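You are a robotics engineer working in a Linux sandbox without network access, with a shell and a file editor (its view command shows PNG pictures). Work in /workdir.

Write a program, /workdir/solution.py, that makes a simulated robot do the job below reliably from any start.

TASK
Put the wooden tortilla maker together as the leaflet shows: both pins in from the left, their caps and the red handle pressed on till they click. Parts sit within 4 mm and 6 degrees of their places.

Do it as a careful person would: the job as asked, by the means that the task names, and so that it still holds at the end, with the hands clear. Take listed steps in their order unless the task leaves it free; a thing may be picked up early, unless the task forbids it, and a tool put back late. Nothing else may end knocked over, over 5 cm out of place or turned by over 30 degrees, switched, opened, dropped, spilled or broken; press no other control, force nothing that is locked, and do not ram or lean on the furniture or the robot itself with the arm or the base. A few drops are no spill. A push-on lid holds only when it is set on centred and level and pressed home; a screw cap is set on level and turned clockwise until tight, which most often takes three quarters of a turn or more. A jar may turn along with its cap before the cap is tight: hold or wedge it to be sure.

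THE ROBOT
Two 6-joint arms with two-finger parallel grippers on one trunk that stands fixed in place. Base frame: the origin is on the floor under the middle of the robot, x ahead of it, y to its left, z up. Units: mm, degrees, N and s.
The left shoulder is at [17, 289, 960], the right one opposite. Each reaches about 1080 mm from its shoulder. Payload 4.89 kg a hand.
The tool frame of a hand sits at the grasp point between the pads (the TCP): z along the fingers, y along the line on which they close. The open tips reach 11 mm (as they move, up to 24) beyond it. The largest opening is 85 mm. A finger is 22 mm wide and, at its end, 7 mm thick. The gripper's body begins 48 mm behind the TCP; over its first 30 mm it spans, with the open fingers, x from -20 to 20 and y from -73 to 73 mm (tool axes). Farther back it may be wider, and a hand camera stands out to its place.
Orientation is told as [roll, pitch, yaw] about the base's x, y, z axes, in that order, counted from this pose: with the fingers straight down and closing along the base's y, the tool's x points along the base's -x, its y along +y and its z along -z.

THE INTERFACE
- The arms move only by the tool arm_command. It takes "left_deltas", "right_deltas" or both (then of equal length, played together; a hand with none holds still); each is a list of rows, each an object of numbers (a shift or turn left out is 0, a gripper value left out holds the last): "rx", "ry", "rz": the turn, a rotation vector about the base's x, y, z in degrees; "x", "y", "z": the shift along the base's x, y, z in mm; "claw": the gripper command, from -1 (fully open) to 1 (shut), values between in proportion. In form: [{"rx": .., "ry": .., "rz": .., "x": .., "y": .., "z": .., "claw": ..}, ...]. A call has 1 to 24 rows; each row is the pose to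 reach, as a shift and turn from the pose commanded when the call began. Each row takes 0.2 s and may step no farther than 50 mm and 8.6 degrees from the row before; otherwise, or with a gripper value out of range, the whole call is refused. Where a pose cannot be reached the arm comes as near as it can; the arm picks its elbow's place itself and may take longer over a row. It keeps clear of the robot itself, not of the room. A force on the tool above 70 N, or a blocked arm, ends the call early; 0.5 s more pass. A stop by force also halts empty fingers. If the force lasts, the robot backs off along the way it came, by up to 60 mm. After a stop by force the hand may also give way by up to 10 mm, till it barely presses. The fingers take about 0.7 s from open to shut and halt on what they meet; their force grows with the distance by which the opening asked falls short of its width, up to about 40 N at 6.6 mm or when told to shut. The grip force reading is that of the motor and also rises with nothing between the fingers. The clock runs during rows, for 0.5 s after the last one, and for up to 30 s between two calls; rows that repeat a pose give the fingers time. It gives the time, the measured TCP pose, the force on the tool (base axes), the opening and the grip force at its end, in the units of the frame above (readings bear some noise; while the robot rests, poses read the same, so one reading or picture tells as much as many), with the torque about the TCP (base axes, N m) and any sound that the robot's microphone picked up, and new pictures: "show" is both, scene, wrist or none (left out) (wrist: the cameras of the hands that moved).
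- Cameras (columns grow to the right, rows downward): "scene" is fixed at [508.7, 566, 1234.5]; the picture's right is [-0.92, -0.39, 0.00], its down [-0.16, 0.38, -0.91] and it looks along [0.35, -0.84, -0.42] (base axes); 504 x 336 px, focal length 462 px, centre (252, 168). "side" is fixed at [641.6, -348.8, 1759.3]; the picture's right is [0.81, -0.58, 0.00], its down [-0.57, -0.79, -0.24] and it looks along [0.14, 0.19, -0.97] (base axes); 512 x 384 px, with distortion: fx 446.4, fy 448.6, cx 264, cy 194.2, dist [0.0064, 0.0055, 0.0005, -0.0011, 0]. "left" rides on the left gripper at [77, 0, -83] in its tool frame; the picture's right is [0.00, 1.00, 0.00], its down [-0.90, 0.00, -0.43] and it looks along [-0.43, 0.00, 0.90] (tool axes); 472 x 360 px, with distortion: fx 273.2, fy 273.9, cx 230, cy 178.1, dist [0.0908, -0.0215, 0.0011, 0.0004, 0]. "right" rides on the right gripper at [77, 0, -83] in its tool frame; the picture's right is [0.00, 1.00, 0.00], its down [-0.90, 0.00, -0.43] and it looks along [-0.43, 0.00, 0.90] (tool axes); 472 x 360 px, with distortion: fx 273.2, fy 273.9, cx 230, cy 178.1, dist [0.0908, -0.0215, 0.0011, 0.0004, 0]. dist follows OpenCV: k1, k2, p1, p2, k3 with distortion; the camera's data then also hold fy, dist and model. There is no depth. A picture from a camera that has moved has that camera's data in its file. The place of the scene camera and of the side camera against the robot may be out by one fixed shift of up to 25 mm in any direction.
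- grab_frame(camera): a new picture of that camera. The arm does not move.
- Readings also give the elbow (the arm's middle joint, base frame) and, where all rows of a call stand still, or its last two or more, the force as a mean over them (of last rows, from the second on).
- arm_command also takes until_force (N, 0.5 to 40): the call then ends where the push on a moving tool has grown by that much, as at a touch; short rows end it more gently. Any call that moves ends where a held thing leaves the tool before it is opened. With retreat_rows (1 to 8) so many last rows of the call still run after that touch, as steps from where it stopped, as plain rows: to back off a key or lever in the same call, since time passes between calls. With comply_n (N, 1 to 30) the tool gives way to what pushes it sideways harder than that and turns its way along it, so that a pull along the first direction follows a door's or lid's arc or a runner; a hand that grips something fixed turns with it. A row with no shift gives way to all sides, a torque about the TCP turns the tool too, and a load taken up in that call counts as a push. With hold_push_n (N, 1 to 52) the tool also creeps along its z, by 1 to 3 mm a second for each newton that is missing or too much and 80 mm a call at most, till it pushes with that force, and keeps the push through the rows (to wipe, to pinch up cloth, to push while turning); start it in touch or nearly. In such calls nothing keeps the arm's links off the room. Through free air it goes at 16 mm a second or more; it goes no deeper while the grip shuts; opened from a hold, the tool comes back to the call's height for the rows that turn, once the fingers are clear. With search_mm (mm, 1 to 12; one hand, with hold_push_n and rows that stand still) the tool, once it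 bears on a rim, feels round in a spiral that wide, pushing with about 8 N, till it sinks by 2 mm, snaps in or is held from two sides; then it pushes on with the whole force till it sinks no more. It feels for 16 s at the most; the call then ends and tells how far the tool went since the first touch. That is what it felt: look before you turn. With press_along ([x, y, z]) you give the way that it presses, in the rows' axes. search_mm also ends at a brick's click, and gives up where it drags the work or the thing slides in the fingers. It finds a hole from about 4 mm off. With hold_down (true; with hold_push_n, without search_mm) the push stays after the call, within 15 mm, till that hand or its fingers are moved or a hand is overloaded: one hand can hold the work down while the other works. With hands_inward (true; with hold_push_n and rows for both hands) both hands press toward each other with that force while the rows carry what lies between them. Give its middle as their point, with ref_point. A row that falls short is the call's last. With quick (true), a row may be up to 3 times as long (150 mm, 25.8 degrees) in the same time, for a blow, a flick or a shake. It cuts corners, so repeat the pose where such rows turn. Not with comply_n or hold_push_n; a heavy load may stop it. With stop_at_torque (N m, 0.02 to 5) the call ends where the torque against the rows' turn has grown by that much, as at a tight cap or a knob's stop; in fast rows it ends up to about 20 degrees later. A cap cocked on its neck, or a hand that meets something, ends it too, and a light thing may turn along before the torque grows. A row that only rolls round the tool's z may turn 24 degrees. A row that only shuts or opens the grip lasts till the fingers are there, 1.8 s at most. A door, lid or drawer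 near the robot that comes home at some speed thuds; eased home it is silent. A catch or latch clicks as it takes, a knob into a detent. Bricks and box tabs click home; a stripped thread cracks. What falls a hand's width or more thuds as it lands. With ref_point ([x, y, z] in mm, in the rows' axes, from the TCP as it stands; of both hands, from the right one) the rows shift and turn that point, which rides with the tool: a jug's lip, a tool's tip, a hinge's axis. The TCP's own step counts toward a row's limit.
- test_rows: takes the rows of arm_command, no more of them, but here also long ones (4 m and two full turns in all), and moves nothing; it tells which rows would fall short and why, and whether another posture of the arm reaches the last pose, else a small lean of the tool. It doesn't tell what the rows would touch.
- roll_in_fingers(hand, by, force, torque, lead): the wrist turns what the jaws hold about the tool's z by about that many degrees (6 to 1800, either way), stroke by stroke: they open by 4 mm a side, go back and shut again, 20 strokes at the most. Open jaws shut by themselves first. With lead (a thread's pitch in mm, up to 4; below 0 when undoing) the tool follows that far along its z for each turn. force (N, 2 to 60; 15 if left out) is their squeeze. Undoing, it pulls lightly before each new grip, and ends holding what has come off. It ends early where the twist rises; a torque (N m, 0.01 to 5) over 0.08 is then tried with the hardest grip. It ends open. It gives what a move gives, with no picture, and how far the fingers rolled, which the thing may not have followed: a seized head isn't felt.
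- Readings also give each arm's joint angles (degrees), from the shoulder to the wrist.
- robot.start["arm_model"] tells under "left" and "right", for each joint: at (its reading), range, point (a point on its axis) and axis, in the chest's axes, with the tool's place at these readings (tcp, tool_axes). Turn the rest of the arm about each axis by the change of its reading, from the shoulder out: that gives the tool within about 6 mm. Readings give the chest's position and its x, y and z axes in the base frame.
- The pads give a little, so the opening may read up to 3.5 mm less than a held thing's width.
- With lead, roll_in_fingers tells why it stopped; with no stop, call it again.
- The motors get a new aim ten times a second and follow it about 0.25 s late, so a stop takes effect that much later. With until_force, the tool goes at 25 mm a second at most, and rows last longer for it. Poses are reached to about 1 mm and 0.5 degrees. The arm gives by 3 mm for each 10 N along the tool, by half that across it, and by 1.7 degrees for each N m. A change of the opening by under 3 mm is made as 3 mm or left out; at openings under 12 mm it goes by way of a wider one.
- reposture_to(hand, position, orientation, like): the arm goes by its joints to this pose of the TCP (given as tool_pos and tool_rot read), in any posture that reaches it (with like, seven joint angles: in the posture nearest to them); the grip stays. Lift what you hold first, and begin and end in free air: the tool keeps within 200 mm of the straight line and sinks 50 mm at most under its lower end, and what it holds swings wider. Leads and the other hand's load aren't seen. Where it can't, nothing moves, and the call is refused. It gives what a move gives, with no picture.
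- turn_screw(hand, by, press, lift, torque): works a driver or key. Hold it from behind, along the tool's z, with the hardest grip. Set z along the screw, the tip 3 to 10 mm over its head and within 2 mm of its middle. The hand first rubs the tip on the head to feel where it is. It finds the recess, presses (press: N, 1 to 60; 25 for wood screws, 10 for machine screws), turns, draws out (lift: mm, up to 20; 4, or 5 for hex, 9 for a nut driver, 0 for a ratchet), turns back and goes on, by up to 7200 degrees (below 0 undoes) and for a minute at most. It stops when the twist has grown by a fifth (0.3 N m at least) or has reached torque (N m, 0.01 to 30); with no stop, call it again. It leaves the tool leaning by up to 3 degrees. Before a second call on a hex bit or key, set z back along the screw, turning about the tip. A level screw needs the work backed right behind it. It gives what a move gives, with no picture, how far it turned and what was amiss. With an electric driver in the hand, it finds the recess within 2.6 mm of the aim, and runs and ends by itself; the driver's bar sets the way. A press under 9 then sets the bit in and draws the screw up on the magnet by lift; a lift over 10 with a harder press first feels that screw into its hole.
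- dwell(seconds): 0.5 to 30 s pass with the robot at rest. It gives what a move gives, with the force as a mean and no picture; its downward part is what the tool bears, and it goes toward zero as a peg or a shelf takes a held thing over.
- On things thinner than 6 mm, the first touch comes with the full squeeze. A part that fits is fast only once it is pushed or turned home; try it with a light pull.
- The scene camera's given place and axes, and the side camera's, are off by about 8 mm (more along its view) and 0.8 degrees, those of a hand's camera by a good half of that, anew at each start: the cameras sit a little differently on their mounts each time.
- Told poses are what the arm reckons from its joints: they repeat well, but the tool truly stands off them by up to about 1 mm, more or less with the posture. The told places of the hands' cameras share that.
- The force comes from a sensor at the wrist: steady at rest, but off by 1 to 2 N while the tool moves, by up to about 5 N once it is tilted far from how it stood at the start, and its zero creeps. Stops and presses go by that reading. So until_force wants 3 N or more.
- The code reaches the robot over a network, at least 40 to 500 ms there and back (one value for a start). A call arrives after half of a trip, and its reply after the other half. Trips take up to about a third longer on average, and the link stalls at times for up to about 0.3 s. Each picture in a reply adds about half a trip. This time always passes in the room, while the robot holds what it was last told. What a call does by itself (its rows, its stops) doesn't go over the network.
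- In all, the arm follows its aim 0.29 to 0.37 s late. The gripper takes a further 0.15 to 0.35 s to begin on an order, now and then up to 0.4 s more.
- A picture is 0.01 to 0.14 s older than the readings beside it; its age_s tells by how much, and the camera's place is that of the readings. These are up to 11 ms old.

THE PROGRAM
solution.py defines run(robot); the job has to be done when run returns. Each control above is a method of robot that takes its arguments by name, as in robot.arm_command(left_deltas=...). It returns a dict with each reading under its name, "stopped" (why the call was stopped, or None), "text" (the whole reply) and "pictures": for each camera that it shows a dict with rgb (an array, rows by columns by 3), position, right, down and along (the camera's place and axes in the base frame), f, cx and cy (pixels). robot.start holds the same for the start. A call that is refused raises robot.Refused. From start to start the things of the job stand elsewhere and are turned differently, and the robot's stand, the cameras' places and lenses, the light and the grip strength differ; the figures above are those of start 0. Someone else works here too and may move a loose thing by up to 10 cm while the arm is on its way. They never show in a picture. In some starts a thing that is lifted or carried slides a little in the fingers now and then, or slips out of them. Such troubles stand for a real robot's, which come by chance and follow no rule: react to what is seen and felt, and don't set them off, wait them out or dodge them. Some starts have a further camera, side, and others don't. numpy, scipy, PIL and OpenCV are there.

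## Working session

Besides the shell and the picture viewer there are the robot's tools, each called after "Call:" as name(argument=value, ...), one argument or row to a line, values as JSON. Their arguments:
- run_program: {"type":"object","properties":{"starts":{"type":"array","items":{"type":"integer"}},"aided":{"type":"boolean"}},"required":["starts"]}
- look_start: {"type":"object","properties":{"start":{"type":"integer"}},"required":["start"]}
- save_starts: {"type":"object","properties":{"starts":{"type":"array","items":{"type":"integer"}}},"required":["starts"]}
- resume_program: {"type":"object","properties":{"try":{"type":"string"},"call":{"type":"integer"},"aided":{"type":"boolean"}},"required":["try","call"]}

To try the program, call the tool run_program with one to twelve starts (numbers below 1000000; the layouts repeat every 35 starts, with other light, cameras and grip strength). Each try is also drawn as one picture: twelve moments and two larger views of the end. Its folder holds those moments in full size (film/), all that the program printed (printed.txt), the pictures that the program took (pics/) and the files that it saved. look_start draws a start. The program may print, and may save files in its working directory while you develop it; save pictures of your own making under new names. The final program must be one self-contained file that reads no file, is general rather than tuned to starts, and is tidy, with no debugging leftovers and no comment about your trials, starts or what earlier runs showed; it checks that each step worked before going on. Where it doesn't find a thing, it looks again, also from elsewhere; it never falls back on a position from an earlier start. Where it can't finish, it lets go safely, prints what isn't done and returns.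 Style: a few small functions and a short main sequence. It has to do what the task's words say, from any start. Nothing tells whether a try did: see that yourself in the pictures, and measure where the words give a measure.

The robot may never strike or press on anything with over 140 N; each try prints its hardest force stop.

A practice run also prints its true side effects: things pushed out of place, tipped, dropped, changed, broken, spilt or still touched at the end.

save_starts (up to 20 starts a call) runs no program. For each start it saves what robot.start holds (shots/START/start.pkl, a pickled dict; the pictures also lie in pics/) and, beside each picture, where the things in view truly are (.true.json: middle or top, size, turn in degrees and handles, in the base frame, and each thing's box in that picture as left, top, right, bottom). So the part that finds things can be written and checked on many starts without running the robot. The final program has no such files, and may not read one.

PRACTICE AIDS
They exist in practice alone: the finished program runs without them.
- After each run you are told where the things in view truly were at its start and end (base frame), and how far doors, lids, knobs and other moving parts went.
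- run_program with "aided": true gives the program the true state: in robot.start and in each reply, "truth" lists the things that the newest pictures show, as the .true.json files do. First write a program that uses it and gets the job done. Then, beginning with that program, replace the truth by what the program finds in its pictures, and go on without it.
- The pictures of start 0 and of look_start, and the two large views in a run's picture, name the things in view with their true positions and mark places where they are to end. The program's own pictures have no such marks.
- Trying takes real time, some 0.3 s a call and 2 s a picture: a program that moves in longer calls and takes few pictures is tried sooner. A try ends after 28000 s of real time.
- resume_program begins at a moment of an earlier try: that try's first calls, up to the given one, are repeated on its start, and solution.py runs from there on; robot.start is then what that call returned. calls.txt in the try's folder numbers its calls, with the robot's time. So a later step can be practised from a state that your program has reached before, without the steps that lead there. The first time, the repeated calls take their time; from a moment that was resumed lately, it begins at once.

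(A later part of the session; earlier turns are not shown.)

```bash
cd /workdir && cat src/40_vision.py src/45_fit.py src/50_find.py
```

```text
# ---------------------------------------------------------------- seeing

class Body:
    """A thing with a shape and a pose: in the base frame, or in that of the hand or the body that carries it."""

    def __init__(self, kind, T, hand=None, shape=None):
        self.kind, self.T, self.hand, self.on = kind, T, hand, None
        self.shape = shape or SHAPES[kind]
        self.came_from, self.clicked = None, False

    def world(self, tools=None):
        return tools[self.hand] @ self.T if self.hand else self.on.T @ self.T if self.on else self.T


@functools.lru_cache(None)
def pads(width):
    tip, half = fingertip(width), width / 2
    outline = [(-11, tip - 37), (11, tip - 37), *ring(6.5, tip - 4.5, 4.5, 16)[:5], *ring(-6.5, tip - 4.5, 4.5, 16)[4:9]]
    return Shape([Prism(1, s * half, s * (half + 6.6), outline) for s in (1, -1)], spacing=2, outline_only=True)


@functools.lru_cache(None)
def gripper(width):
    """The hand without its pads; the camera's housing is the last prism."""
    tip, half = fingertip(width), width / 2
    prisms = [box(-20, 20, -30, 30, -78, -48), Prism(2, -290, -78, ring(0, 0, 43, 8, 22.5)), box(-62, -38, -22, 22, -122, -74)]
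    for s in (1, -1):
        links = [(half, tip - 36), (half + 26, tip - 32), (half + 33, tip - 45), (half / 3 + 61, -65), (half / 3 + 61, -88), (0, -88), (0, -55)]
        links = cv2.convexHull(np.float32(links))[:, 0] * (s, 1)
        prisms += [box(-10, 10, s * (half + 6.5), s * (half + 16), tip - 38, tip - 2), Prism(0, -20, 20, links)]
    return Shape(prisms + [box(38, 112, -19, 19, -128, -76)], spacing=12)


class View:
    """A picture of a hand's camera, with the poses and openings of both hands."""

    def __init__(self, picture, side, mount, tools, widths):
        self.picture, self.side, self.mount, self.tools = picture, side, mount, tools
        self.rgb = cv2.GaussianBlur(picture["rgb"].astype(np.float32), (0, 0), 0.6)
        self.told = pose(*picture["position"])
        self.told[:3, :3] = Rotation.from_matrix(np.c_[picture["right"], picture["down"], picture["along"]]).as_matrix()
        self.error = np.zeros(6)
        self.pads = {s: Body("pads", np.eye(4), s, pads(round(w, 1))) for s, w in widths.items()}
        self.hands = [Body("gripper", np.eye(4), s, gripper(round(w))) for s, w in widths.items()] + list(self.pads.values())

    @property
    def camera(self):
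        return self.told @ twist(self.mount + self.error)

    def shine(self):
        """High on narrow things that are brighter than their surroundings and rich in fine lines."""
        grey = np.log(self.rgb.mean(2) + 10)
        fine = cv2.GaussianBlur(abs(grey - cv2.GaussianBlur(grey, (0, 0), 1.5)), (0, 0), 1)
        bright = cv2.morphologyEx(grey, cv2.MORPH_TOPHAT, np.ones((31, 31), np.uint8))
        return np.sqrt(fine / (fine + 0.025) * (bright + 0.04) / (bright + 0.18))

    def project(self, points):
        c = self.picture
        local = apply(inverse(self.camera), points)
        x, y = np.moveaxis(local[..., :2] / np.maximum(local[..., 2:], 1), -1, 0)
        k1, k2, p1, p2, k3 = c.get("dist", np.zeros(5))
        r = np.minimum(x * x + y * y, 2)
        radial = 1 + r * (k1 + r * (k2 + r * k3))
        u = x * radial + 2 * p1 * x * y + p2 * (r + 2 * x * x)
        v = y * radial + 2 * p2 * x * y + p1 * (r + 2 * y * y)
        return np.where(r[..., None] < 2, np.stack([c["f"] * u + c["cx"], c.get("fy", c["f"]) * v + c["cy"]], -1), -99)

    def place_of(self, body):
        """Where a body is; what the camera's own hand holds shares the error of this view."""
        T = body.world(self.tools)
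        return self.camera @ inverse(self.told @ twist(self.mount)) @ T if body.hand == self.side else T

    def shows(self, points, bodies=(), but=None):
        """Which points lie in the picture and are hidden neither by the bodies nor by a hand."""
        uv, eye = self.project(points), self.camera[:3, 3]
        shown = ((uv > 4) & (uv < np.array(self.rgb.shape[1::-1]) - 5)).all(1)
        for body in [*bodies, *self.hands]:
            if body is not but and shown.any():
                to_body = inverse(self.place_of(body))
                own = body.kind == "gripper" and body.hand == self.side
                shown[shown] = ~body.shape.hides(apply(to_body, points[shown]), apply(to_body, eye), skip_last=own)
        return shown

    def sample(self, uv, image=None):
        uv = np.float32(uv)
        return cv2.remap(self.rgb if image is None else image, uv[..., 0], uv[..., 1], cv2.INTER_LINEAR, borderMode=cv2.BORDER_REPLICATE)


class Edges:
    """The edge points of a body that a view shows, and the picture's contrast across each of them."""

    def __init__(self, view, body, others):
        self.view, self.body = view, body
        T = view.place_of(body)
        index = body.shape.seen_from(apply(inverse(T), view.camera[:3, 3]))
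        if body.kind in PIN_LENGTH:
            index = index[(body.shape.points[index, 0] < 0) | (abs(body.shape.tangents[index, 0]) < 0.9)]
        self.index = index[view.shows(apply(T, body.shape.points[index]), others, but=body)]

    def measure(self, reach):
        view, shape, index = self.view, self.body.shape, self.index
        T, camera = view.place_of(self.body), view.camera
        self.points = apply(T, shape.points[index])
        self.uv = view.project(self.points)
        along = unit(view.project(self.points + 0.1 * shape.tangents[index] @ T[:3, :3].T) - self.uv)
        across = np.c_[-along[:, 1], along[:, 0]]
        local = apply(inverse(camera), self.points)
        self.rate = np.c_[across, -(across * local[:, :2]).sum(1) / local[:, 2]] * (view.picture["f"] / local[:, 2:]) @ camera[:3, :3].T
        outward = np.where((self.rate @ T[:3, :3] * (shape.n1 + shape.n2)[index]).sum(1) < 0, -1, 1)[:, None]
        across, self.rate = across * outward, self.rate * outward
        steps = np.arange(-reach - 1.25, reach + 1.3, 0.5)
        grid = self.uv[:, None] + across[:, None] * steps[:, None]
        profile = np.mean([view.sample(grid + k * along[:, None]) for k in (-2.2, -0.7, 0.7, 2.2)], axis=0)
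        level = profile.mean((1, 2), keepdims=True) + 8
        light = (profile / level) ** 2.2 * np.sqrt(level * 100) / 2.2
        self.contrast = norm(light[:, 3:] - light[:, :-3])
        self.trust = np.where(self.points[:, 2] < TABLE + (4.5 if self.body.kind == "bottom board" else 1.5), 0.15, 1.0)
        self.offsets = steps[:-3] + 0.75

    def peaks(self):
        """For each point: how many pixels off the nearest clear edge lies, and how clear it is."""
        c, offsets = self.contrast, self.offsets
        merit = (c[:, 1:-1] >= c[:, 2:]) * (c[:, 1:-1] > c[:, :-2]) * np.sqrt(c[:, 1:-1]) * np.exp(-(offsets[1:-1] / offsets[-1]) ** 2)
        i, j = np.arange(len(c)), merit.argmax(1) + 1
        before, peak, after = c[i, j - 1], c[i, j], c[i, j + 1]
        found = merit.max(1) > 0
        return found * (offsets[j] + 0.25 * (before - after) / np.minimum(before - 2 * peak + after, -1e-6)), found * np.clip((peak - 3) / 9, 0, 1)

    def slopes(self, frame):
        """Pixels across the edges for each mm and degree of a twist about a frame."""
        return np.c_[self.rate @ frame[:3, :3], np.radians(np.cross(self.points - frame[:3, 3], self.rate)) @ frame[:3, :3]]


class Shaft(Edges):
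    """The middle line of a pin, in mm. Bright steel shows streaks all along it: its outline is where they end."""

    ACROSS = np.arange(-14, 14.1, 0.25)

    def __init__(self, view, body, others):
        self.view, self.body = view, body
        x = np.arange(5, PIN_LENGTH[body.kind])
        shown = view.shows(apply(view.place_of(body), np.outer(x, [1, 0, 0])), others, but=body)
        self.index = x[ndimage.binary_erosion(shown, iterations=3) & (shown.sum() > 25)]

    def streaks(self, slope):
        grid = self.points[:, None] + (self.ACROSS + slope * self.along[:, None])[..., None] * self.rate[0]
        return np.gradient(np.log(self.view.sample(self.view.project(grid)) + 30), axis=1)

    def measure(self, reach):
        T = self.view.place_of(self.body)
        self.points, self.along = apply(T, np.outer(self.index, [1, 0, 0])), self.index - self.index.mean()
        sight = self.view.camera[:3, 3] - self.points.mean(0)
        self.rate = np.tile(unit(np.cross(T[:3, 0], sight)), (len(self.index), 1))
        self.trust = np.full(len(self.index), 0.25)
        slope = 0.0
        for step in (0.016, 0.002):
            slope = max(slope + step * np.arange(-6, 7), key=lambda s: (self.streaks(s).mean(0) ** 2).sum())
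        contrast = np.mean([norm(piece.mean(0)) for piece in np.array_split(self.streaks(slope), 1 + len(self.index) // 40)], axis=0)
        level = contrast / (contrast + 0.02)
        blur = 0.3 + 1.3 * norm(sight) / self.view.picture["f"]
        beyond = abs(np.arange(-8, 8.1, 0.25)) - 4
        bands = [abs(beyond) < 0.3, beyond < 0, (beyond > blur) & (beyond < blur + 2)]
        score = np.correlate(level, sum(w * band / band.sum() for w, band in zip((0.6, 0.4, -1), bands)), "valid")
        self.miss, self.clarity = (score.argmax() - len(score) // 2) / 4 + slope * self.along, np.clip(score.max() / 0.25, 0, 1)

    def peaks(self):
        return self.miss, np.full(len(self.miss), self.clarity)


FLAT = np.array([1.0, 1, 0, 0, 0, 1])
MOUNT_SPREAD = np.array([4, 4, 4, 0.4, 0.4, 0.4])
VIEW_SPREAD = np.array([0.3, 0.3, 0.3, 0.03, 0.03, 0.03])


def pivot(body):
    """The frame about which a body is varied: between the pads if it is held, else at its middle."""
    return pose(z=16) if body.hand else body.T @ pose(*body.shape.middle)


def vary(body, by):
    frame = pivot(body)
    body.T = frame @ twist(by) @ np.linalg.solve(frame, body.T)


def body_slopes(edges, body):
    return edges.slopes(edges.view.place_of(body) @ inverse(body.T) @ pivot(body))


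def gather(views, bodies, others):
    """The visible edges of the bodies and of what is mounted on them."""
    bodies = [*bodies, *(b for b in others if b.on in bodies and b not in bodies)]
    found = [Edges(view, body, others) for view in views for body in bodies]
    found += [Shaft(view, body, others) for view in views for body in bodies if body.kind in PIN_LENGTH and body.hand != view.side]
    return [e for e in found if len(e.index) > 5]


def align(views, body, span, others=()):
    """Moves a body, within the span, to where most of its edges meet contrast."""
    edges = [e for e in gather(views, [body], others) if not isinstance(e, Shaft)]
    if not edges:
        return
    for e in edges:
        e.measure(24)
    every = slice(None, None, 1 + sum(len(e.index) for e in edges) // 600)
    slopes = np.float32(np.concatenate([body_slopes(e, body) for e in edges])[every] * span)
    merit = np.concatenate([e.contrast / (e.contrast + 15) * e.trust[:, None] for e in edges])[every]
    best, rng = np.zeros((1, 6)), np.random.default_rng(0)
    for scale, blur in ((1, 2.0), (0.3, 1.0), (0.1, 0.5)):
        tries = np.clip(np.resize(best, (2000, 6)) + rng.uniform(-scale, scale, (2000, 6)), -1, 1)
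        columns = np.clip(2 * np.float32(tries) @ slopes.T + merit.shape[1] / 2, 0, merit.shape[1] - 1).astype(np.int32)
        scores = ndimage.gaussian_filter1d(merit, blur)[np.arange(len(merit)), columns].sum(1)
        best = tries[np.argsort(-scores * (1 - 0.02 * ((tries * (span > 0)) ** 2).sum(1)))[:8]]
    vary(body, best[0] * span)


def fit(views, spreads, others=(), reaches=(3, 2, 2), calibrate=False):
    """Least squares on the edges: the bodies' poses, a small error of each view and, if asked, the cameras' mounts.

    The poses come out as the arm of the first view reckons."""
    edges = gather(views, spreads, others)
    unknown = {**spreads, **{view: VIEW_SPREAD * (1 if calibrate else 0.5 if view.side == views[0].side else 2.5) for view in views}}
    mounts = {view.side: view.mount for view in views if calibrate}
    if calibrate:
        unknown.update({side: MOUNT_SPREAD for side in mounts})
        edges += [Edges(view, view.pads[view.side], others) for view in views]
    slot = {key: slice(6 * i, 6 * i + 6) for i, key in enumerate(unknown)}
    scale = np.concatenate(list(unknown.values()))
    total = np.zeros(len(scale))
    for reach in reaches if edges else ():
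        rows, misses, weights = [], [], []
        for e in edges:
            e.measure(reach)
            miss, clarity = e.peaks()
            J = np.zeros((len(miss), len(scale)))
            for body in {e.body, e.body.on} & slot.keys():
                J[:, slot[body]] = body_slopes(e, body)
            if e.body.hand != e.view.side:
                J[:, slot[e.view]] = -e.slopes(e.view.camera)
            if calibrate:
                J[:, slot[e.view.side]] = -e.slopes(e.view.camera)
            rows.append(J * scale)
            misses.append(miss)
            weights.append(clarity * e.trust)
        J, miss, weight, step = np.concatenate(rows), np.concatenate(misses), np.concatenate(weights), np.zeros(len(scale))
        for width in (0.5, 0.3, 0.22, 0.22):
            weighted = J.T * (0.7 * weight / (1 + ((miss - J @ step) / (width * reach)) ** 2))
            step = np.linalg.solve(weighted @ J + np.eye(len(scale)), weighted @ miss - total)
        total += step
        step *= scale
        for body in spreads:
            vary(body, step[slot[body]])
        for view in views:
            view.error += step[slot[view]]
        for side, mount in mounts.items():
            mount += step[slot[side]]


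def match(views, body, others=(), rims_only=False):
    """The share of a body's visible edges that the pictures bear out."""
    hit, total = 0.0, 5.0
    for e in gather(views, [body], others):
        e.measure(2)
        miss, clarity = e.peaks()
        weight = e.trust * (body.shape.is_rim[e.index] if rims_only else 1)
        hit += weight @ (clarity * np.exp(-miss ** 2))
        total += weight.sum()
    return hit / total


def trace_pin(views, body, others, span, turns):
    """Fits a lying pin by its shine against its own shadow; returns the correlation."""
    length, frame = PIN_LENGTH[body.kind] + HEAD, body.T @ pose(-HEAD)
    x, y = np.meshgrid(np.arange(-span - 10, length + span + 11), np.arange(-span - 20, span + 21))
    points = apply(frame, np.stack([x, y, 0 * x], -1))
    total, weights = np.zeros(x.shape), 1e-6
    for view in views:
        weight = view.shows(points.reshape(-1, 3), others, but=body).reshape(x.shape) * (300 / norm(points - view.camera[:3, 3])) ** 4
        total, weights = total + weight * view.sample(view.project(points), view.shine), weights + weight
    best = 0.0, body.T
    cells = np.stack([x - length / 2, y, 0 * x], -1)[span:-span, span:-span]
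    for yaw in np.add.outer(turns, np.linspace(-1200, 1200, 25) / length).ravel():
        u, v, _ = np.moveaxis(apply(pose(length / 2, yaw=-yaw), cells), -1, 0)
        outline = np.clip(np.minimum(np.where(u < HEAD, 8.5, 4.5) - abs(v), length / 2 + 0.5 - abs(u - length / 2)) / 2 + 0.5, 0, 1)
        _, score, _, at = cv2.minMaxLoc(cv2.matchTemplate(np.float32(total / weights), np.float32(outline), cv2.TM_CCOEFF_NORMED))
        if score > best[0]:
            best = score, frame @ pose(length / 2 + at[0] - span, at[1] - span, yaw=yaw) @ pose(HEAD - length / 2)
    body.T = best[1]
    return best[0]


# ---------------------------------------------------------------- finding parts on the table

CELL = 2.5
FOUND = 0.14
SEARCH_LIMIT = (1150, 240)
LEAFLET_WIDTH = 430.0
LYING = {
    "bottom board": pose(), "top board": pose(), "block": pose(), "lever": pose(z=12), "cap": pose(z=9), "handle": pose(z=14),
    "long pin": pose(z=8.8, pitch=1.6), "short pin": pose(z=8.8, pitch=3.7),
}
SEARCH = {
    "bottom board": ((0, 180), 20), "top board": ((0, 90, 180, 270), 24), "block": ((0,), 7), "lever": ((0, 180), 10),
    "cap": ((0, 45, 90, 135), 7), "handle": ((0, 180), 7), "long pin": ((0,), 14), "short pin": ((0,), 14),
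}


def lying(kind, x, y, yaw):
    return pose(x, y, TABLE, yaw=yaw) @ LYING[kind]


def silhouette(shape, to_cells, size):
    mask = np.zeros(size, np.uint8)
    for prism in shape.prisms:
        cv2.fillConvexPoly(mask, cv2.convexHull(np.int32(np.round(to_cells(prism.corners)[:, 1::-1] * 16))), 1, shift=4)
    return mask


def grown(mask, mm):
    return cv2.distanceTransform(np.uint8(mask == 0), cv2.DIST_L2, 5) <= mm / CELL


def mean_over(image, mask):
    return cv2.filter2D(np.float32(image), -1, np.float32(mask / mask.sum()), borderType=cv2.BORDER_REPLICATE)


class TopView:
    """Pictures laid onto the table's plane, as maps of what each cell looks like."""

    def __init__(self, views, low, high, bodies=()):
        self.low = np.array(low, float)
        xy = np.stack(np.meshgrid(*(np.arange(a, b, CELL) for a, b in zip(low, high)), indexing="ij"), -1)
        self.xy, self.size = xy, xy.shape[:2]
        points = np.insert(xy, 2, TABLE + 9, axis=2)
        layers = np.array([self.layer(view, points, bodies) for view in views])
        count = np.isfinite(layers[..., 0]).sum(0)
        ranked = np.sort(layers, axis=0)
        middle = [np.take_along_axis(ranked, np.maximum(k, 0)[None, ..., None], 0)[0] for k in ((count - 1) // 2, count // 2)]
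        self.seen = count > 0
        self.red_green, self.green_blue, self.light, self.darkness, self.detail = np.moveaxis(np.nan_to_num(np.mean(middle, axis=0)), -1, 0)

    @staticmethod
    def layer(view, points, bodies):
        uv, shown = view.project(points), view.shows(points.reshape(-1, 3), bodies).reshape(points.shape[:2])
        log = np.log(view.rgb + 10)
        grey = log.mean(2)
        around = cv2.morphologyEx(cv2.GaussianBlur(grey, (0, 0), 1.5), cv2.MORPH_CLOSE, np.ones((41, 41), np.uint8))
        detail = abs(cv2.GaussianBlur(grey, (0, 0), 0.8) - cv2.GaussianBlur(grey, (0, 0), 2.5))
        maps = log[..., 0] - log[..., 1], log[..., 1] - log[..., 2], grey, around - grey, cv2.GaussianBlur(detail, (0, 0), 1.2)
        layer = np.dstack([view.sample(uv, cv2.GaussianBlur(m, (0, 0), 0.8)) for m in maps])
        plain = shown & (abs(layer[..., 0] + layer[..., 1]) < 0.4)
        if plain.any():
            layer -= np.median(layer[plain], axis=0)
        return np.where(shown[..., None], layer, np.nan)

    def cells(self, points):
        return (points[..., :2] - self.low) / CELL

    def covered(self, bodies):
        mask = np.zeros(self.size, bool)
        for b in bodies:
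            mask |= silhouette(b.shape, lambda p: self.cells(apply(b.world(), p)), self.size) > 0
        return mask

    def likeness(self, kind):
        def ramp(value, start, end):
            return np.clip((value - start) / (end - start), 0, 1)
        warm, red = self.red_green + self.green_blue, self.red_green - self.green_blue
        if kind == "handle":
            return ramp(red, 0.2, 0.6)
        if kind == "block":
            return ramp(self.red_green, 0.05, 0.2) * ramp(red, -0.02, 0.08)
        if kind == "cap":
            return ramp(self.darkness, 0.15, 0.6) * ramp(self.red_green, 0.25, 0.1)
        if kind in PIN_LENGTH:
            return ramp(self.detail, 0.004, 0.04) * ramp(warm, 0.35, 0.2)
        return ramp(warm, 0.12, 0.4) * ramp(red, 0.4, 0.2)

    def guesses(self, kind, taken, count):
        """The poses at which a part's outline best matches the map, away from the bodies already taken."""
        shape, free = SHAPES[kind], ~grown(self.covered(taken), 6) & self.seen & (self.xy < SEARCH_LIMIT).all(2)
        likeness = self.likeness(kind)
        half = int((shape.radius + 16) / CELL)
        yaws, scores = np.arange(0, 180, 45 if kind == "cap" else 4), []
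        for yaw in yaws:
            inside = silhouette(shape, lambda p: apply(pose(yaw=yaw), p - shape.middle) / CELL + half, (2 * half + 1,) * 2)
            around = grown(inside, 14) & ~grown(inside, 4)
            scores.append(mean_over(likeness * free, inside) - mean_over(likeness * np.where(free, 1, 0.5), around))
        score, yaw = np.max(scores, axis=0) * free, yaws[np.argmax(scores, axis=0)]
        peaks = np.argwhere((score == ndimage.maximum_filter(score, max(7, half // 2))) & (score > 0.2))
        peaks = sorted(map(tuple, peaks), key=lambda cell: -score[cell])[:count]
        return [(score[cell], self.xy[cell], yaw[cell]) for cell in peaks]

    def table_edge(self, before):
        """Where the table begins: the strongest line across the map that lies before the given x."""
        lines = self.likeness("long pin").mean(1) * (self.xy[:, 0, 0] < before)
        rise = np.gradient(ndimage.gaussian_filter1d(np.median(self.light, axis=1), 1.5))
        return self.xy[np.argmax(lines * (0.02 + abs(rise)) * self.seen.mean(1) ** 4), 0, 0]

    def leaflet(self, beyond, boards):
        """The leaflet's stand, from the bright line of its lower edge."""
        rise = np.clip(np.gradient(ndimage.gaussian_filter(self.light, 1), axis=0), -0.05, 0.05)
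        rise = np.float32(rise * self.likeness("long pin") * ~grown(self.covered(boards), 15))
        best = -np.inf, None
        for yaw in range(-20, 21):
            end = np.round(apply(pose(yaw=yaw), [0, LEAFLET_WIDTH / 2 / CELL, 0])[1::-1]).astype(int)
            line = cv2.line(np.zeros((201, 201), np.float32), 100 - end, 100 + end, 1)
            score = cv2.filter2D(rise, -1, line, borderType=cv2.BORDER_CONSTANT) * (self.xy[..., 0] > beyond)
            if score.max() > best[0]:
                best = score.max(), pose(*self.xy.reshape(-1, 2)[score.argmax()], TABLE, yaw=yaw)
        half = LEAFLET_WIDTH / 2 + 30
        return Body("leaflet", best[1], shape=Shape([Prism(1, -half, half, [(-10, 0), (130, 290), (300, 290), (300, 0)])], spacing=15))

    def clutter(self, known):
        """Large things on the table that are no part of the kit."""
        busy = np.max([self.likeness(kind) for kind in ("lever", "block", "long pin")], axis=0) > 0.6
        busy = ndimage.binary_fill_holes(busy & ~grown(self.covered(known), 20))
        labels, count = ndimage.label(grown(~grown(~busy, 13), 10))
        blobs = [np.float32(self.xy[labels == i + 1]) for i in range(count)]
        outlines = [cv2.approxPolyDP(cv2.convexHull(b), 3, True)[:, 0] for b in blobs if len(b) * CELL ** 2 > 11000]
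        return [Body("clutter", pose(z=TABLE), shape=Shape([Prism(2, 0, 65, outline)], spacing=10)) for outline in outlines]


def settle(views, body, others, span):
    """Fits a part that lies on the table by its edges; returns how well it matches."""
    turn = min(25.0, np.degrees(span / body.shape.radius))
    errors = [view.error.copy() for view in views]
    for share in () if body.kind in PIN_LENGTH else (1, 0.5):
        align(views, body, FLAT * [span, span, 0, 0, 0, turn] * share, others)
    fit(views, {body: FLAT * [3, 3, 0, 0, 0, turn]}, others)
    quality = match(views, body, others)
    for view, error in zip(views, errors):
        view.error = error
    body.T = lying(body.kind, *body.T[:2, 3], heading(body.T))
    return quality


def settle_pin(views, body, others, span):
    """The same for a pin that is too far away to show its outline."""
    for reach, turns in ((span, (0, 180)), (4, (0,))):
        quality = trace_pin(views, body, others, reach, turns) ** 2
        body.T = lying(body.kind, *body.T[:2, 3], heading(body.T))
    return quality


def find(body, views, top, others):
    """Sets a part's pose to its best supported place on the table; returns how well that is supported."""
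    best_merit, best_pose = 0.0, body.T
    turns, span = SEARCH[body.kind]
    for likeness, (x, y), yaw in top.guesses(body.kind, [b for b in others if body not in (b, b.on) and not b.hand], 4):
        if likeness * 0.8 < best_merit:
            break
        for turn in turns:
            origin = apply(pose(x, y, yaw=yaw + turn), -body.shape.middle)
            body.T = lying(body.kind, *origin[:2], yaw + turn)
            merit = likeness * (settle_pin if body.kind in PIN_LENGTH else settle)(views, body, others, span)
            vlog("   ", body.kind, round(likeness, 2), round(merit / likeness, 2), body.T[:2, 3].round(), round(heading(body.T)))  #DBG
            if merit > best_merit:
                best_merit, best_pose = merit, body.T
    body.T = best_pose
    return best_merit


class Scene:
    """The parts of the kit and what else stands on the table."""

    AREA = (540, -720), (1220, 300)

    def __init__(self):
        self.parts = [Body(kind, None) for kind in ("bottom board", "top board", "lever", "handle", "block", "cap", "cap", "long pin", "short pin")]
        self.base = self.parts[0]
        self.fixtures, self.edge = [], None

    @property
    def bodies(self):
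        return [part for part in self.parts if part.T is not None] + self.fixtures

    def group(self, part):
        return [part] + [other for other in self.parts if other.on is part]

    def map_room(self, views):
        """Calibrates the cameras on the fingers and the boards, and finds the table's edge and what is in the way."""
        fit(views, {}, reaches=(22, 16, 12, 8, 5, 3, 2), calibrate=True)
        top, boards = TopView(views, *self.AREA), []
        for board in self.parts[:2]:
            if find(board, views, top, boards) < FOUND:
                return False
            boards.append(board)
        fit(views, {board: FLAT * 5 for board in boards}, boards, (4, 3, 2, 2), calibrate=True)
        self.edge = top.table_edge(self.base.T[0, 3] - 110)
        self.fixtures = [Body("floor", pose(self.edge, 0, TABLE), shape=Shape([box(-400, 6, -1000, 600, -60, -50)], spacing=50)),
                         top.leaflet(self.base.T[0, 3] + 60, boards)]
        self.fixtures += top.clutter(boards + self.fixtures)
        return True

    def find_all(self, views):
        """Finds every part that is neither mounted nor held; returns those that it misses, which lose their pose."""
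        wanted = [part for part in self.parts if not part.on and not part.hand]
        for part in wanted[1:]:
            part.T = None
        for thin in (False, True):
            top = TopView(views, *self.AREA, self.bodies if thin else ())
            for part in wanted:
                if (part.kind in PIN_LENGTH) == thin:
                    merit = find(part, views, top, self.bodies)
                    log("found", part.kind, round(merit, 2), truth_error(part))  #DBG
                    if merit < FOUND and part is self.base:
                        return wanted
                    if merit < FOUND:
                        part.T = None
        return [part for part in wanted if part.T is None]

    def gap(self, shape, T, ignore=()):
        """How far a shape at a pose stays from what stands on the table."""
        standing = [b for b in self.bodies if not b.hand and b not in ignore]
        return min([gap_between(shape, T, b.shape, b.world()) for b in standing], default=FAR)

    def has_room(self, part, T, margin):
        return apply(T, part.shape.corners)[:, 0].min() > self.edge + 2 * margin and self.gap(part.shape, T, self.group(part)) > margin
```

```bash
cd /workdir && cat src/60_plan.py src/70_job.py
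```

```text
# ---------------------------------------------------------------- choosing grips and ways

DOWELS = (80, 0, 28)

# For each kind of part: the point between the pads, the jaws' turn, the width, the room under that point, a cost.
GRIP_POINTS = {
    "bottom board": [((FORK_X, 0, 68), 0, 64, 16, 0), ((FORK_X, 25, 70), 90, 32, 10, 60), ((FORK_X, -25, 70), 90, 32, 10, 60)],
    "top board": [((125, 0, 28), 90, 16, 7.5, 0), (DOWELS, 0, 68, 7.5, 15), ((125, 20, 28), 90, 16, 7.5, 25), ((125, -20, 28), 90, 16, 7.5, 25)],
    "block": [((0, y, 13), 90, 28, 9, abs(y)) for y in (0, 20, -20)],
    "lever": [((x, 0, 0), 0, 24, 8, abs(x + 75) / 3) for x in (-75, -100, -50, -130, -160)],
    "long pin": [((x, 0, 0), 0, 8, room, abs(105 - x) / 2 + 9 * (4.5 - room)) for x in (105, 85, 60, 25, 150) for room in (4.5, 2.8)],
    "short pin": [((x, 0, 0), 0, 8, room, x - 15 + 5 * (6 - room)) for x in (15, 20, 32) for room in (6, 3)],
    "cap": [((-4.5, 0, 0), 0, 18, room, 5 * (7.5 - room)) for room in (7.5, 4.5)] + [((0, 0, 0), 90, 17, 7.5, 60)],
    "handle": [((x, 0, 0), 0, 28, 11, abs(x + 10)) for x in (-10, -22, 5, 18)] + [((0, 0, 0), 90, 62, 11, 60)],
}
BEST_TILT = {"cap": 10, "handle": 20}
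ROUND = ("long pin", "short pin", "cap", "handle")
HOVER = 65.0
SHARED = np.array([740.0, 20.0])
BONE_RADII = np.repeat([65, 70, 80, 75, 50], 5)

Grip = collections.namedtuple("Grip", "T width cost")
Plan = collections.namedtuple("Plan", "arm grip opening taken put")


class Trouble(Exception):
    """A step did not go as planned."""


@functools.lru_cache(None)
def grips(kind):
    """The hand's poses on a part, the best first. Leaning pads take the short dowels with their lowest corner."""
    found = []
    for (point, jaws, width, room, cost), flip, tilt in itertools.product(GRIP_POINTS[kind], (0, 180), range(-40, 41, 10)):
        sine = np.sin(np.radians(tilt))
        bite = (room - 11 * abs(sine)) / np.cos(np.radians(tilt))
        T = pose(12 * sine * (point == DOWELS)) @ pose(*point, 0, -tilt, jaws) @ pose(yaw=flip) @ DOWN @ pose(z=bite - fingertip(width))
        found.append(Grip(T, width, cost + abs(tilt - BEST_TILT.get(kind, 0)) ** 1.5 / 4 + (flip / 6 if kind in ROUND else 0)))
    return sorted(found, key=lambda grip: grip.cost)


@functools.lru_cache(None)
def symmetries(kind):
    """The turns under which a part stays the same, the smallest first."""
    if kind in ROUND:
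        return [pose(roll=roll) for roll in sorted(range(-35, 36, 7), key=abs)]
    return [pose(), pose(yaw=180)] if kind == "block" else [pose()]


@functools.lru_cache(None)
def hand(width):
    tip, half = fingertip(width), width / 2
    return Shape(gripper(width).prisms + [box(-11, 11, s * half, s * (half + 7), tip - 37, tip) for s in (1, -1)], spacing=12)


def height_of(shape, T):
    return apply(T, shape.corners)[:, 2].min() - TABLE


def hand_fits(scene, T, width, margin, ignore=()):
    shape = hand(round(width))
    return height_of(shape, T) > min(margin, 0.7) and scene.gap(shape, T, ignore) > margin


def hands_apart(arm, T, width, other, U, other_width, margin):
    a, b, hand_a, hand_b = arm.bones(T), other.bones(U), hand(round(width)), hand(round(other_width))
    gaps = [norm(a[:, None] - b) - BONE_RADII[:, None] - BONE_RADII]
    gaps += [shape.clearance(apply(inverse(V), bones[:20])) - 65 for shape, V, bones in ((hand_a, T, b), (hand_b, U, a))]
    return min(gap.min() for gap in gaps) > margin and gap_between(hand_a, T, hand_b, U) > margin


def way_to_take(scene, arm, part, T, grip):
    """The turn and the opening with which the hand gets at a part that lies at T, if any. Closing jaws may swivel a pin."""
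    turns = [(turn, 0) for turn in symmetries(part.kind)[:7]]
    if part.kind in PIN_LENGTH:
        x = apply(grip.T, (0, 0, 20))[0]
        turns += [(pose(x, yaw=yaw) @ pose(-x), abs(yaw) / 2) for yaw in (20, -20, 40, -40)]
    for turn, wider in turns:
        tool = T @ turn @ grip.T
        if min(arm.slack(tool), arm.slack(shifted(tool, 30 * UP))) > 5 and (not wider or scene.has_room(part, T @ turn, 2)):
            for room, margin in ((22, 5), (14, 3), (8, 1.5)):
                opening = min(85, grip.width + room + wider)
                if all(hand_fits(scene, tool @ pose(z=-back), opening, margin, [part]) for back in (0, 20, HOVER)):
                    return turn, opening
    return None


def way_to_put(scene, arm, part, stops, grip, margin=1):
    """The turn with which the hand can lead a part through the stops and let go at the last, if any."""
    for turn in symmetries(part.kind):
        tools = [T @ turn @ grip.T for T in stops]
        if all(arm.slack(tool) > 6 * margin for tool in tools) and all(hand_fits(scene, tool, min(85, grip.width + 10), 2 * margin - 1, scene.group(part)) for tool in tools):
            return turn
    return None


def holds(part, arms):
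    return list(itertools.product(grips(part.kind), arms))


def plan_transfer(scene, options, part, T, stops):
    """The best of these grips and arms to bring a part that lies at T through the stops, if any."""
    best, least = None, np.inf
    for grip, arm in options:
        if grip.cost >= least:
            break
        put = way_to_put(scene, arm, part, stops, grip)
        take = None if put is None else way_to_take(scene, arm, part, T, grip)
        if take:
            slack = min(arm.slack(T @ take[0] @ grip.T), arm.slack(stops[-1] @ put @ grip.T))
            cost = grip.cost + 1.5 * norm(turn_between(pose(), take[0])) + 10 * abs(put[1, 2]) + abs(grip.width + 22 - take[1]) + 400 / (slack + 15)
            if cost < least:
                best, least = Plan(arm, grip, take[1], take[0], put), cost
    return best


def free_spots(scene, part, near, yaws):
    """Poses in which a part can lie clear of the rest, the nearest to a point first."""
    for x, y in sorted(itertools.product(range(660, 1000, 25), range(-600, 200, 25)), key=lambda xy: norm(xy - near[:2])):
        for yaw in yaws:
            T = lying(part.kind, *apply(pose(x, y, yaw=yaw), -part.shape.middle)[:2], yaw)
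            if all(scene.has_room(part, shifted(T, rise * UP), 18) for rise in (0, 30)):
                yield T


def plan_stopover(scene, arms, last_arms, part, stops):
    """Where to lay a part down so that a second grip can bring it through the stops, and how to get it there."""
    T = part.world()
    first = [(grip, arm) for grip, arm in holds(part, arms) if way_to_take(scene, arm, part, T, grip)]
    second = [(grip, arm) for grip, arm in holds(part, last_arms) if way_to_put(scene, arm, part, stops, grip) is not None]
    turn = wrap(heading(stops[-1]) - heading(T))
    for spot in free_spots(scene, part, SHARED, heading(T) + np.array([turn, turn / 2, turn / 2 + 180, 0])) if first and second else ():
        if all(any(way_to_take(scene, arm, part, shifted(spot, (8, y, 0)), grip) for grip, arm in second) for y in (8, -8)):
            plan = plan_transfer(scene, first, part, T, [shifted(spot, 30 * UP), spot])
            if plan:
                return plan, spot
    raise Trouble(f"there is no way to take the {part.kind} to its place")


def plan_drag(scene, arms, goal):
    """A grip on the bottom board and the poses through which it slides to a goal, if any."""
    base = scene.base
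    start, turn = np.r_[base.T[:2, 3], heading(base.T)], wrap(heading(goal) - heading(base.T))
    margin = min(5, scene.gap(base.shape, base.T, scene.group(base)) - 1)
    for angle, share in itertools.product([turn] + [turn - 360 * np.sign(turn)] * int(abs(turn) > 90), (1, 0, 0.5)):
        shift = np.r_[goal[:2, 3] - start[:2], 0]
        corners = start + np.array([0 * shift, share * shift, share * shift + (0, 0, angle), shift + (0, 0, angle)])
        stops = [v for a, b in zip(corners, corners[1:]) for v in np.linspace(a, b, int(np.ceil(norm((b - a) / (12, 12, 5)))) + 1)[1:]]
        path = [lying(base.kind, *v) for v in stops]
        plan = all(scene.has_room(base, T, margin) for T in path) and plan_transfer(scene, holds(base, arms), base, base.T, path[::-3])
        if plan:
            return plan, path
    return None


def ways_to_push(scene, arm, contacts, width, reserve, ignore=()):
    """The hand's poses, in the frame of a contact, in which the fingers' sides push along that frame's x."""
    options = itertools.product((3, 15, 25, 35), range(-35, 36, 7), (0, 180))
    for tilt, roll, flip in sorted(options, key=lambda o: 2 * abs(o[0] - 15) + abs(o[1]) + o[2]):
        tool = pose(-5.3, roll=roll) @ pose(pitch=-tilt) @ DOWN @ pose(6.5, 0, 4.5 - fingertip(width), yaw=flip)
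        if all(arm.slack(T @ tool) > reserve for T in contacts) and hand_fits(scene, contacts[0] @ tool, width, 2, ignore):
            yield tool


def suits(scene, arms, T, pin, reserve):
    """Whether both hands can work on a pin while the bottom board is at T."""
    (left, right), group, length = arms, scene.group(scene.base) + [pin], PIN_LENGTH[pin.kind]
    head, far_side = T @ SEATS[pin.kind] @ pose(-HEAD), T @ far_side_of(SEATS[pin.kind])
    ways = (ways_to_push(scene, left, [head @ pose(30 - length), head @ pose(25)], 0, reserve, group),
            ways_to_push(scene, right, [far_side @ pose(-35), far_side @ pose(25)], 28, reserve, group))
    return abs(heading(T)) < 30 and all(next(way, None) is not None for way in ways) and scene.gap(pin.shape, head @ pose(-8 - length), group) > 2


# ---------------------------------------------------------------- the robot at work

REST = {"left": pose(540, 330, 1050) @ DOWN, "right": pose(540, -540, 1050) @ DOWN}
SURVEY = {
    "right": [(790, -150, 1000, 0, 30), (640, -330, 1030, -12, 0), (860, -330, 990, 5, -30), (860, -520, 990, 0, 25), (640, -560, 1030, -12, -20)],
    "left": [(620, -110, 1030, -12, -25), (790, 10, 1000, -5, -40), (660, 100, 1030, -8, 20)],
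}


class Job:
    """Both arms, their cameras and the scene."""

    def __init__(self, robot):
        self.robot, self.readings, self.sounds, self.scene = robot, dict(robot.start), set(), Scene()
        self.left, self.right = self.arms = [Arm(robot, side, self.readings, self.sounds) for side in ("left", "right")]
        self.mounts = {arm.side: np.zeros(6) for arm in self.arms}

    def other(self, arm):
        return self.right if arm is self.left else self.left

    def load(self, arm):
        return next((part for part in self.scene.parts if part.hand == arm.side), None)

    def heard_click(self):
        return any(word in sound for sound in self.sounds for word in ("snap", "click"))

    def look(self, *arms):
        reply = arms[0].command([{"x": 0.0}] * 2, show="wrist", **{arm.side + "_deltas": [{"x": 0.0}] * 2 for arm in arms[1:]})
        tools, widths = {arm.side: arm.T for arm in self.arms}, {arm.side: max(arm.width, 0) for arm in self.arms}
        views = [View(reply["pictures"][arm.side], arm.side, self.mounts[arm.side], tools, widths) for arm in arms]
        for arm in arms:
            arm.trim(0.4)
        return views

    def is_free(self, arm, T, margin):
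        """Whether the hand and its load would be clear of everything at a pose."""
        other, load = self.other(arm), self.load(arm)
        if load and (height_of(load.shape, T @ load.T) < margin or self.scene.gap(load.shape, T @ load.T) < margin):
            return False
        return hand_fits(self.scene, T, arm.width, margin) and hands_apart(arm, T, arm.width, other, other.T, other.width, margin / 2)

    def routes(self, arm, goal):
        """Ways to a pose: straight, then over ever higher arches, which also swing away from the other arm."""
        start, away = arm.aimed, unit((arm.base - self.other(arm).base) * [0, 1, 0])
        if not self.load(arm):
            yield arm.line(start, goal, 30, 8)
        for swing, rise in itertools.product((0, 120), (0, 25, 60, 110, 160)):
            level = min(max(start[2, 3], goal[2, 3]) + rise, TABLE + 320)
            over = [shifted(T, (level - T[2, 3]) * UP) for T in (start, goal)]
            corners = [start, over[0], *(shifted(T, swing * away) for T in over if swing), over[1], goal]
            path = [T for A, B in zip(corners, corners[1:]) for T in arm.line(A, B, 30, 8)]
            yield [arm.within_reach(T) for T in path[:-1]] + [goal]

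    def travel(self, arm, goal):
        for margin, path in ((margin, path) for margin in (12, 2) for path in self.routes(arm, goal)):
            steps = [T for A, B in zip([arm.T] + path, path) for T in arm.line(A, B, 12, 4)]
            near_end = [min(norm(T[:3, 3] - end[:3, 3]) for end in (arm.T, goal)) for T in steps]
            if all(self.is_free(arm, T, margin * min(1, d / 48) - 1) for T, d in zip(steps, near_end) if d > 1):
                if not arm.follow(path):
                    raise Trouble(f"the {arm.side} arm was stopped on its way")
                return
        raise Trouble(f"the {arm.side} arm has no free way")

    def rest(self, *arms):
        for arm in arms:
            if norm(arm.T[:3, 3] - REST[arm.side][:3, 3]) > 20:
                self.travel(arm, REST[arm.side])

    def overview(self, shift=(0, 0, 0)):
        """Pictures of the whole table."""
        views = []
        for arm in (self.right, self.left):
            self.rest(self.other(arm))
            for x, y, z, pitch, yaw in SURVEY[arm.side]:
                self.travel(arm, shifted(pose(x, y, z, 0, pitch, yaw) @ DOWN, shift))
                if arm.width < 80:
                    arm.open_to(85)
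                views += self.look(arm)
        return views

    def survey(self):
        """Finds all the parts; what is missed is looked for again from other places."""
        for shift in ((0, 0, 0), (-40, 50, -40), (-20, -50, -60)):
            views = self.overview(shift)
            if (self.scene.fixtures or self.scene.map_room(views)) and not self.scene.find_all(views):
                return
        raise Trouble("not all parts are to be seen")

    def vantage(self, arm, point, yaw, spread, tilt, least, avoid=()):
        """A pose from which the hand's camera sees a point, looking about along the yaw and at about that tilt."""
        other = self.other(arm)
        options = itertools.product(np.linspace(-spread, spread, 9), (40, 30, 20, 10), (0, 35, 70, 120), (0, 50, -50))
        for turn, lean, back, aside in sorted(options, key=lambda o: abs(o[0]) + 1.5 * abs(o[1] - tilt) + o[2] / 2 + abs(o[3]) / 4):
            T = pose(*point, 0, -lean, yaw + turn) @ DOWN @ pose(0, aside, -least - back)
            if arm.slack(T) < 3 or not all(hands_apart(arm, T, 85, other, U, other.width + 10, 20) for U in (other.T, *avoid)):
                continue
            eye = apply(T, CAMERA)
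            screens = [(hand(round(other.width)), other.T)] + [(b.shape, b.world()) for b in self.scene.bodies if not b.hand]
            target = point + 22 * unit(eye - point)
            if hand_fits(self.scene, T, 85, 20) and not any(s.hides(apply(inverse(U), [target]), apply(inverse(U), eye))[0] for s, U in screens):
                log("vantage", arm.side, turn, lean, back, aside)  #DBG
                return T
        return None

    def watch(self, arm, *args, **options):
        """Takes the hand to a vantage, with the fingers out of the picture's middle; tells whether there is one."""
        T = self.vantage(arm, *args, **options)
        if T is not None:
            self.travel(arm, T)
            if arm.width < 80:
                arm.open_to(85)
        return T is not None
```

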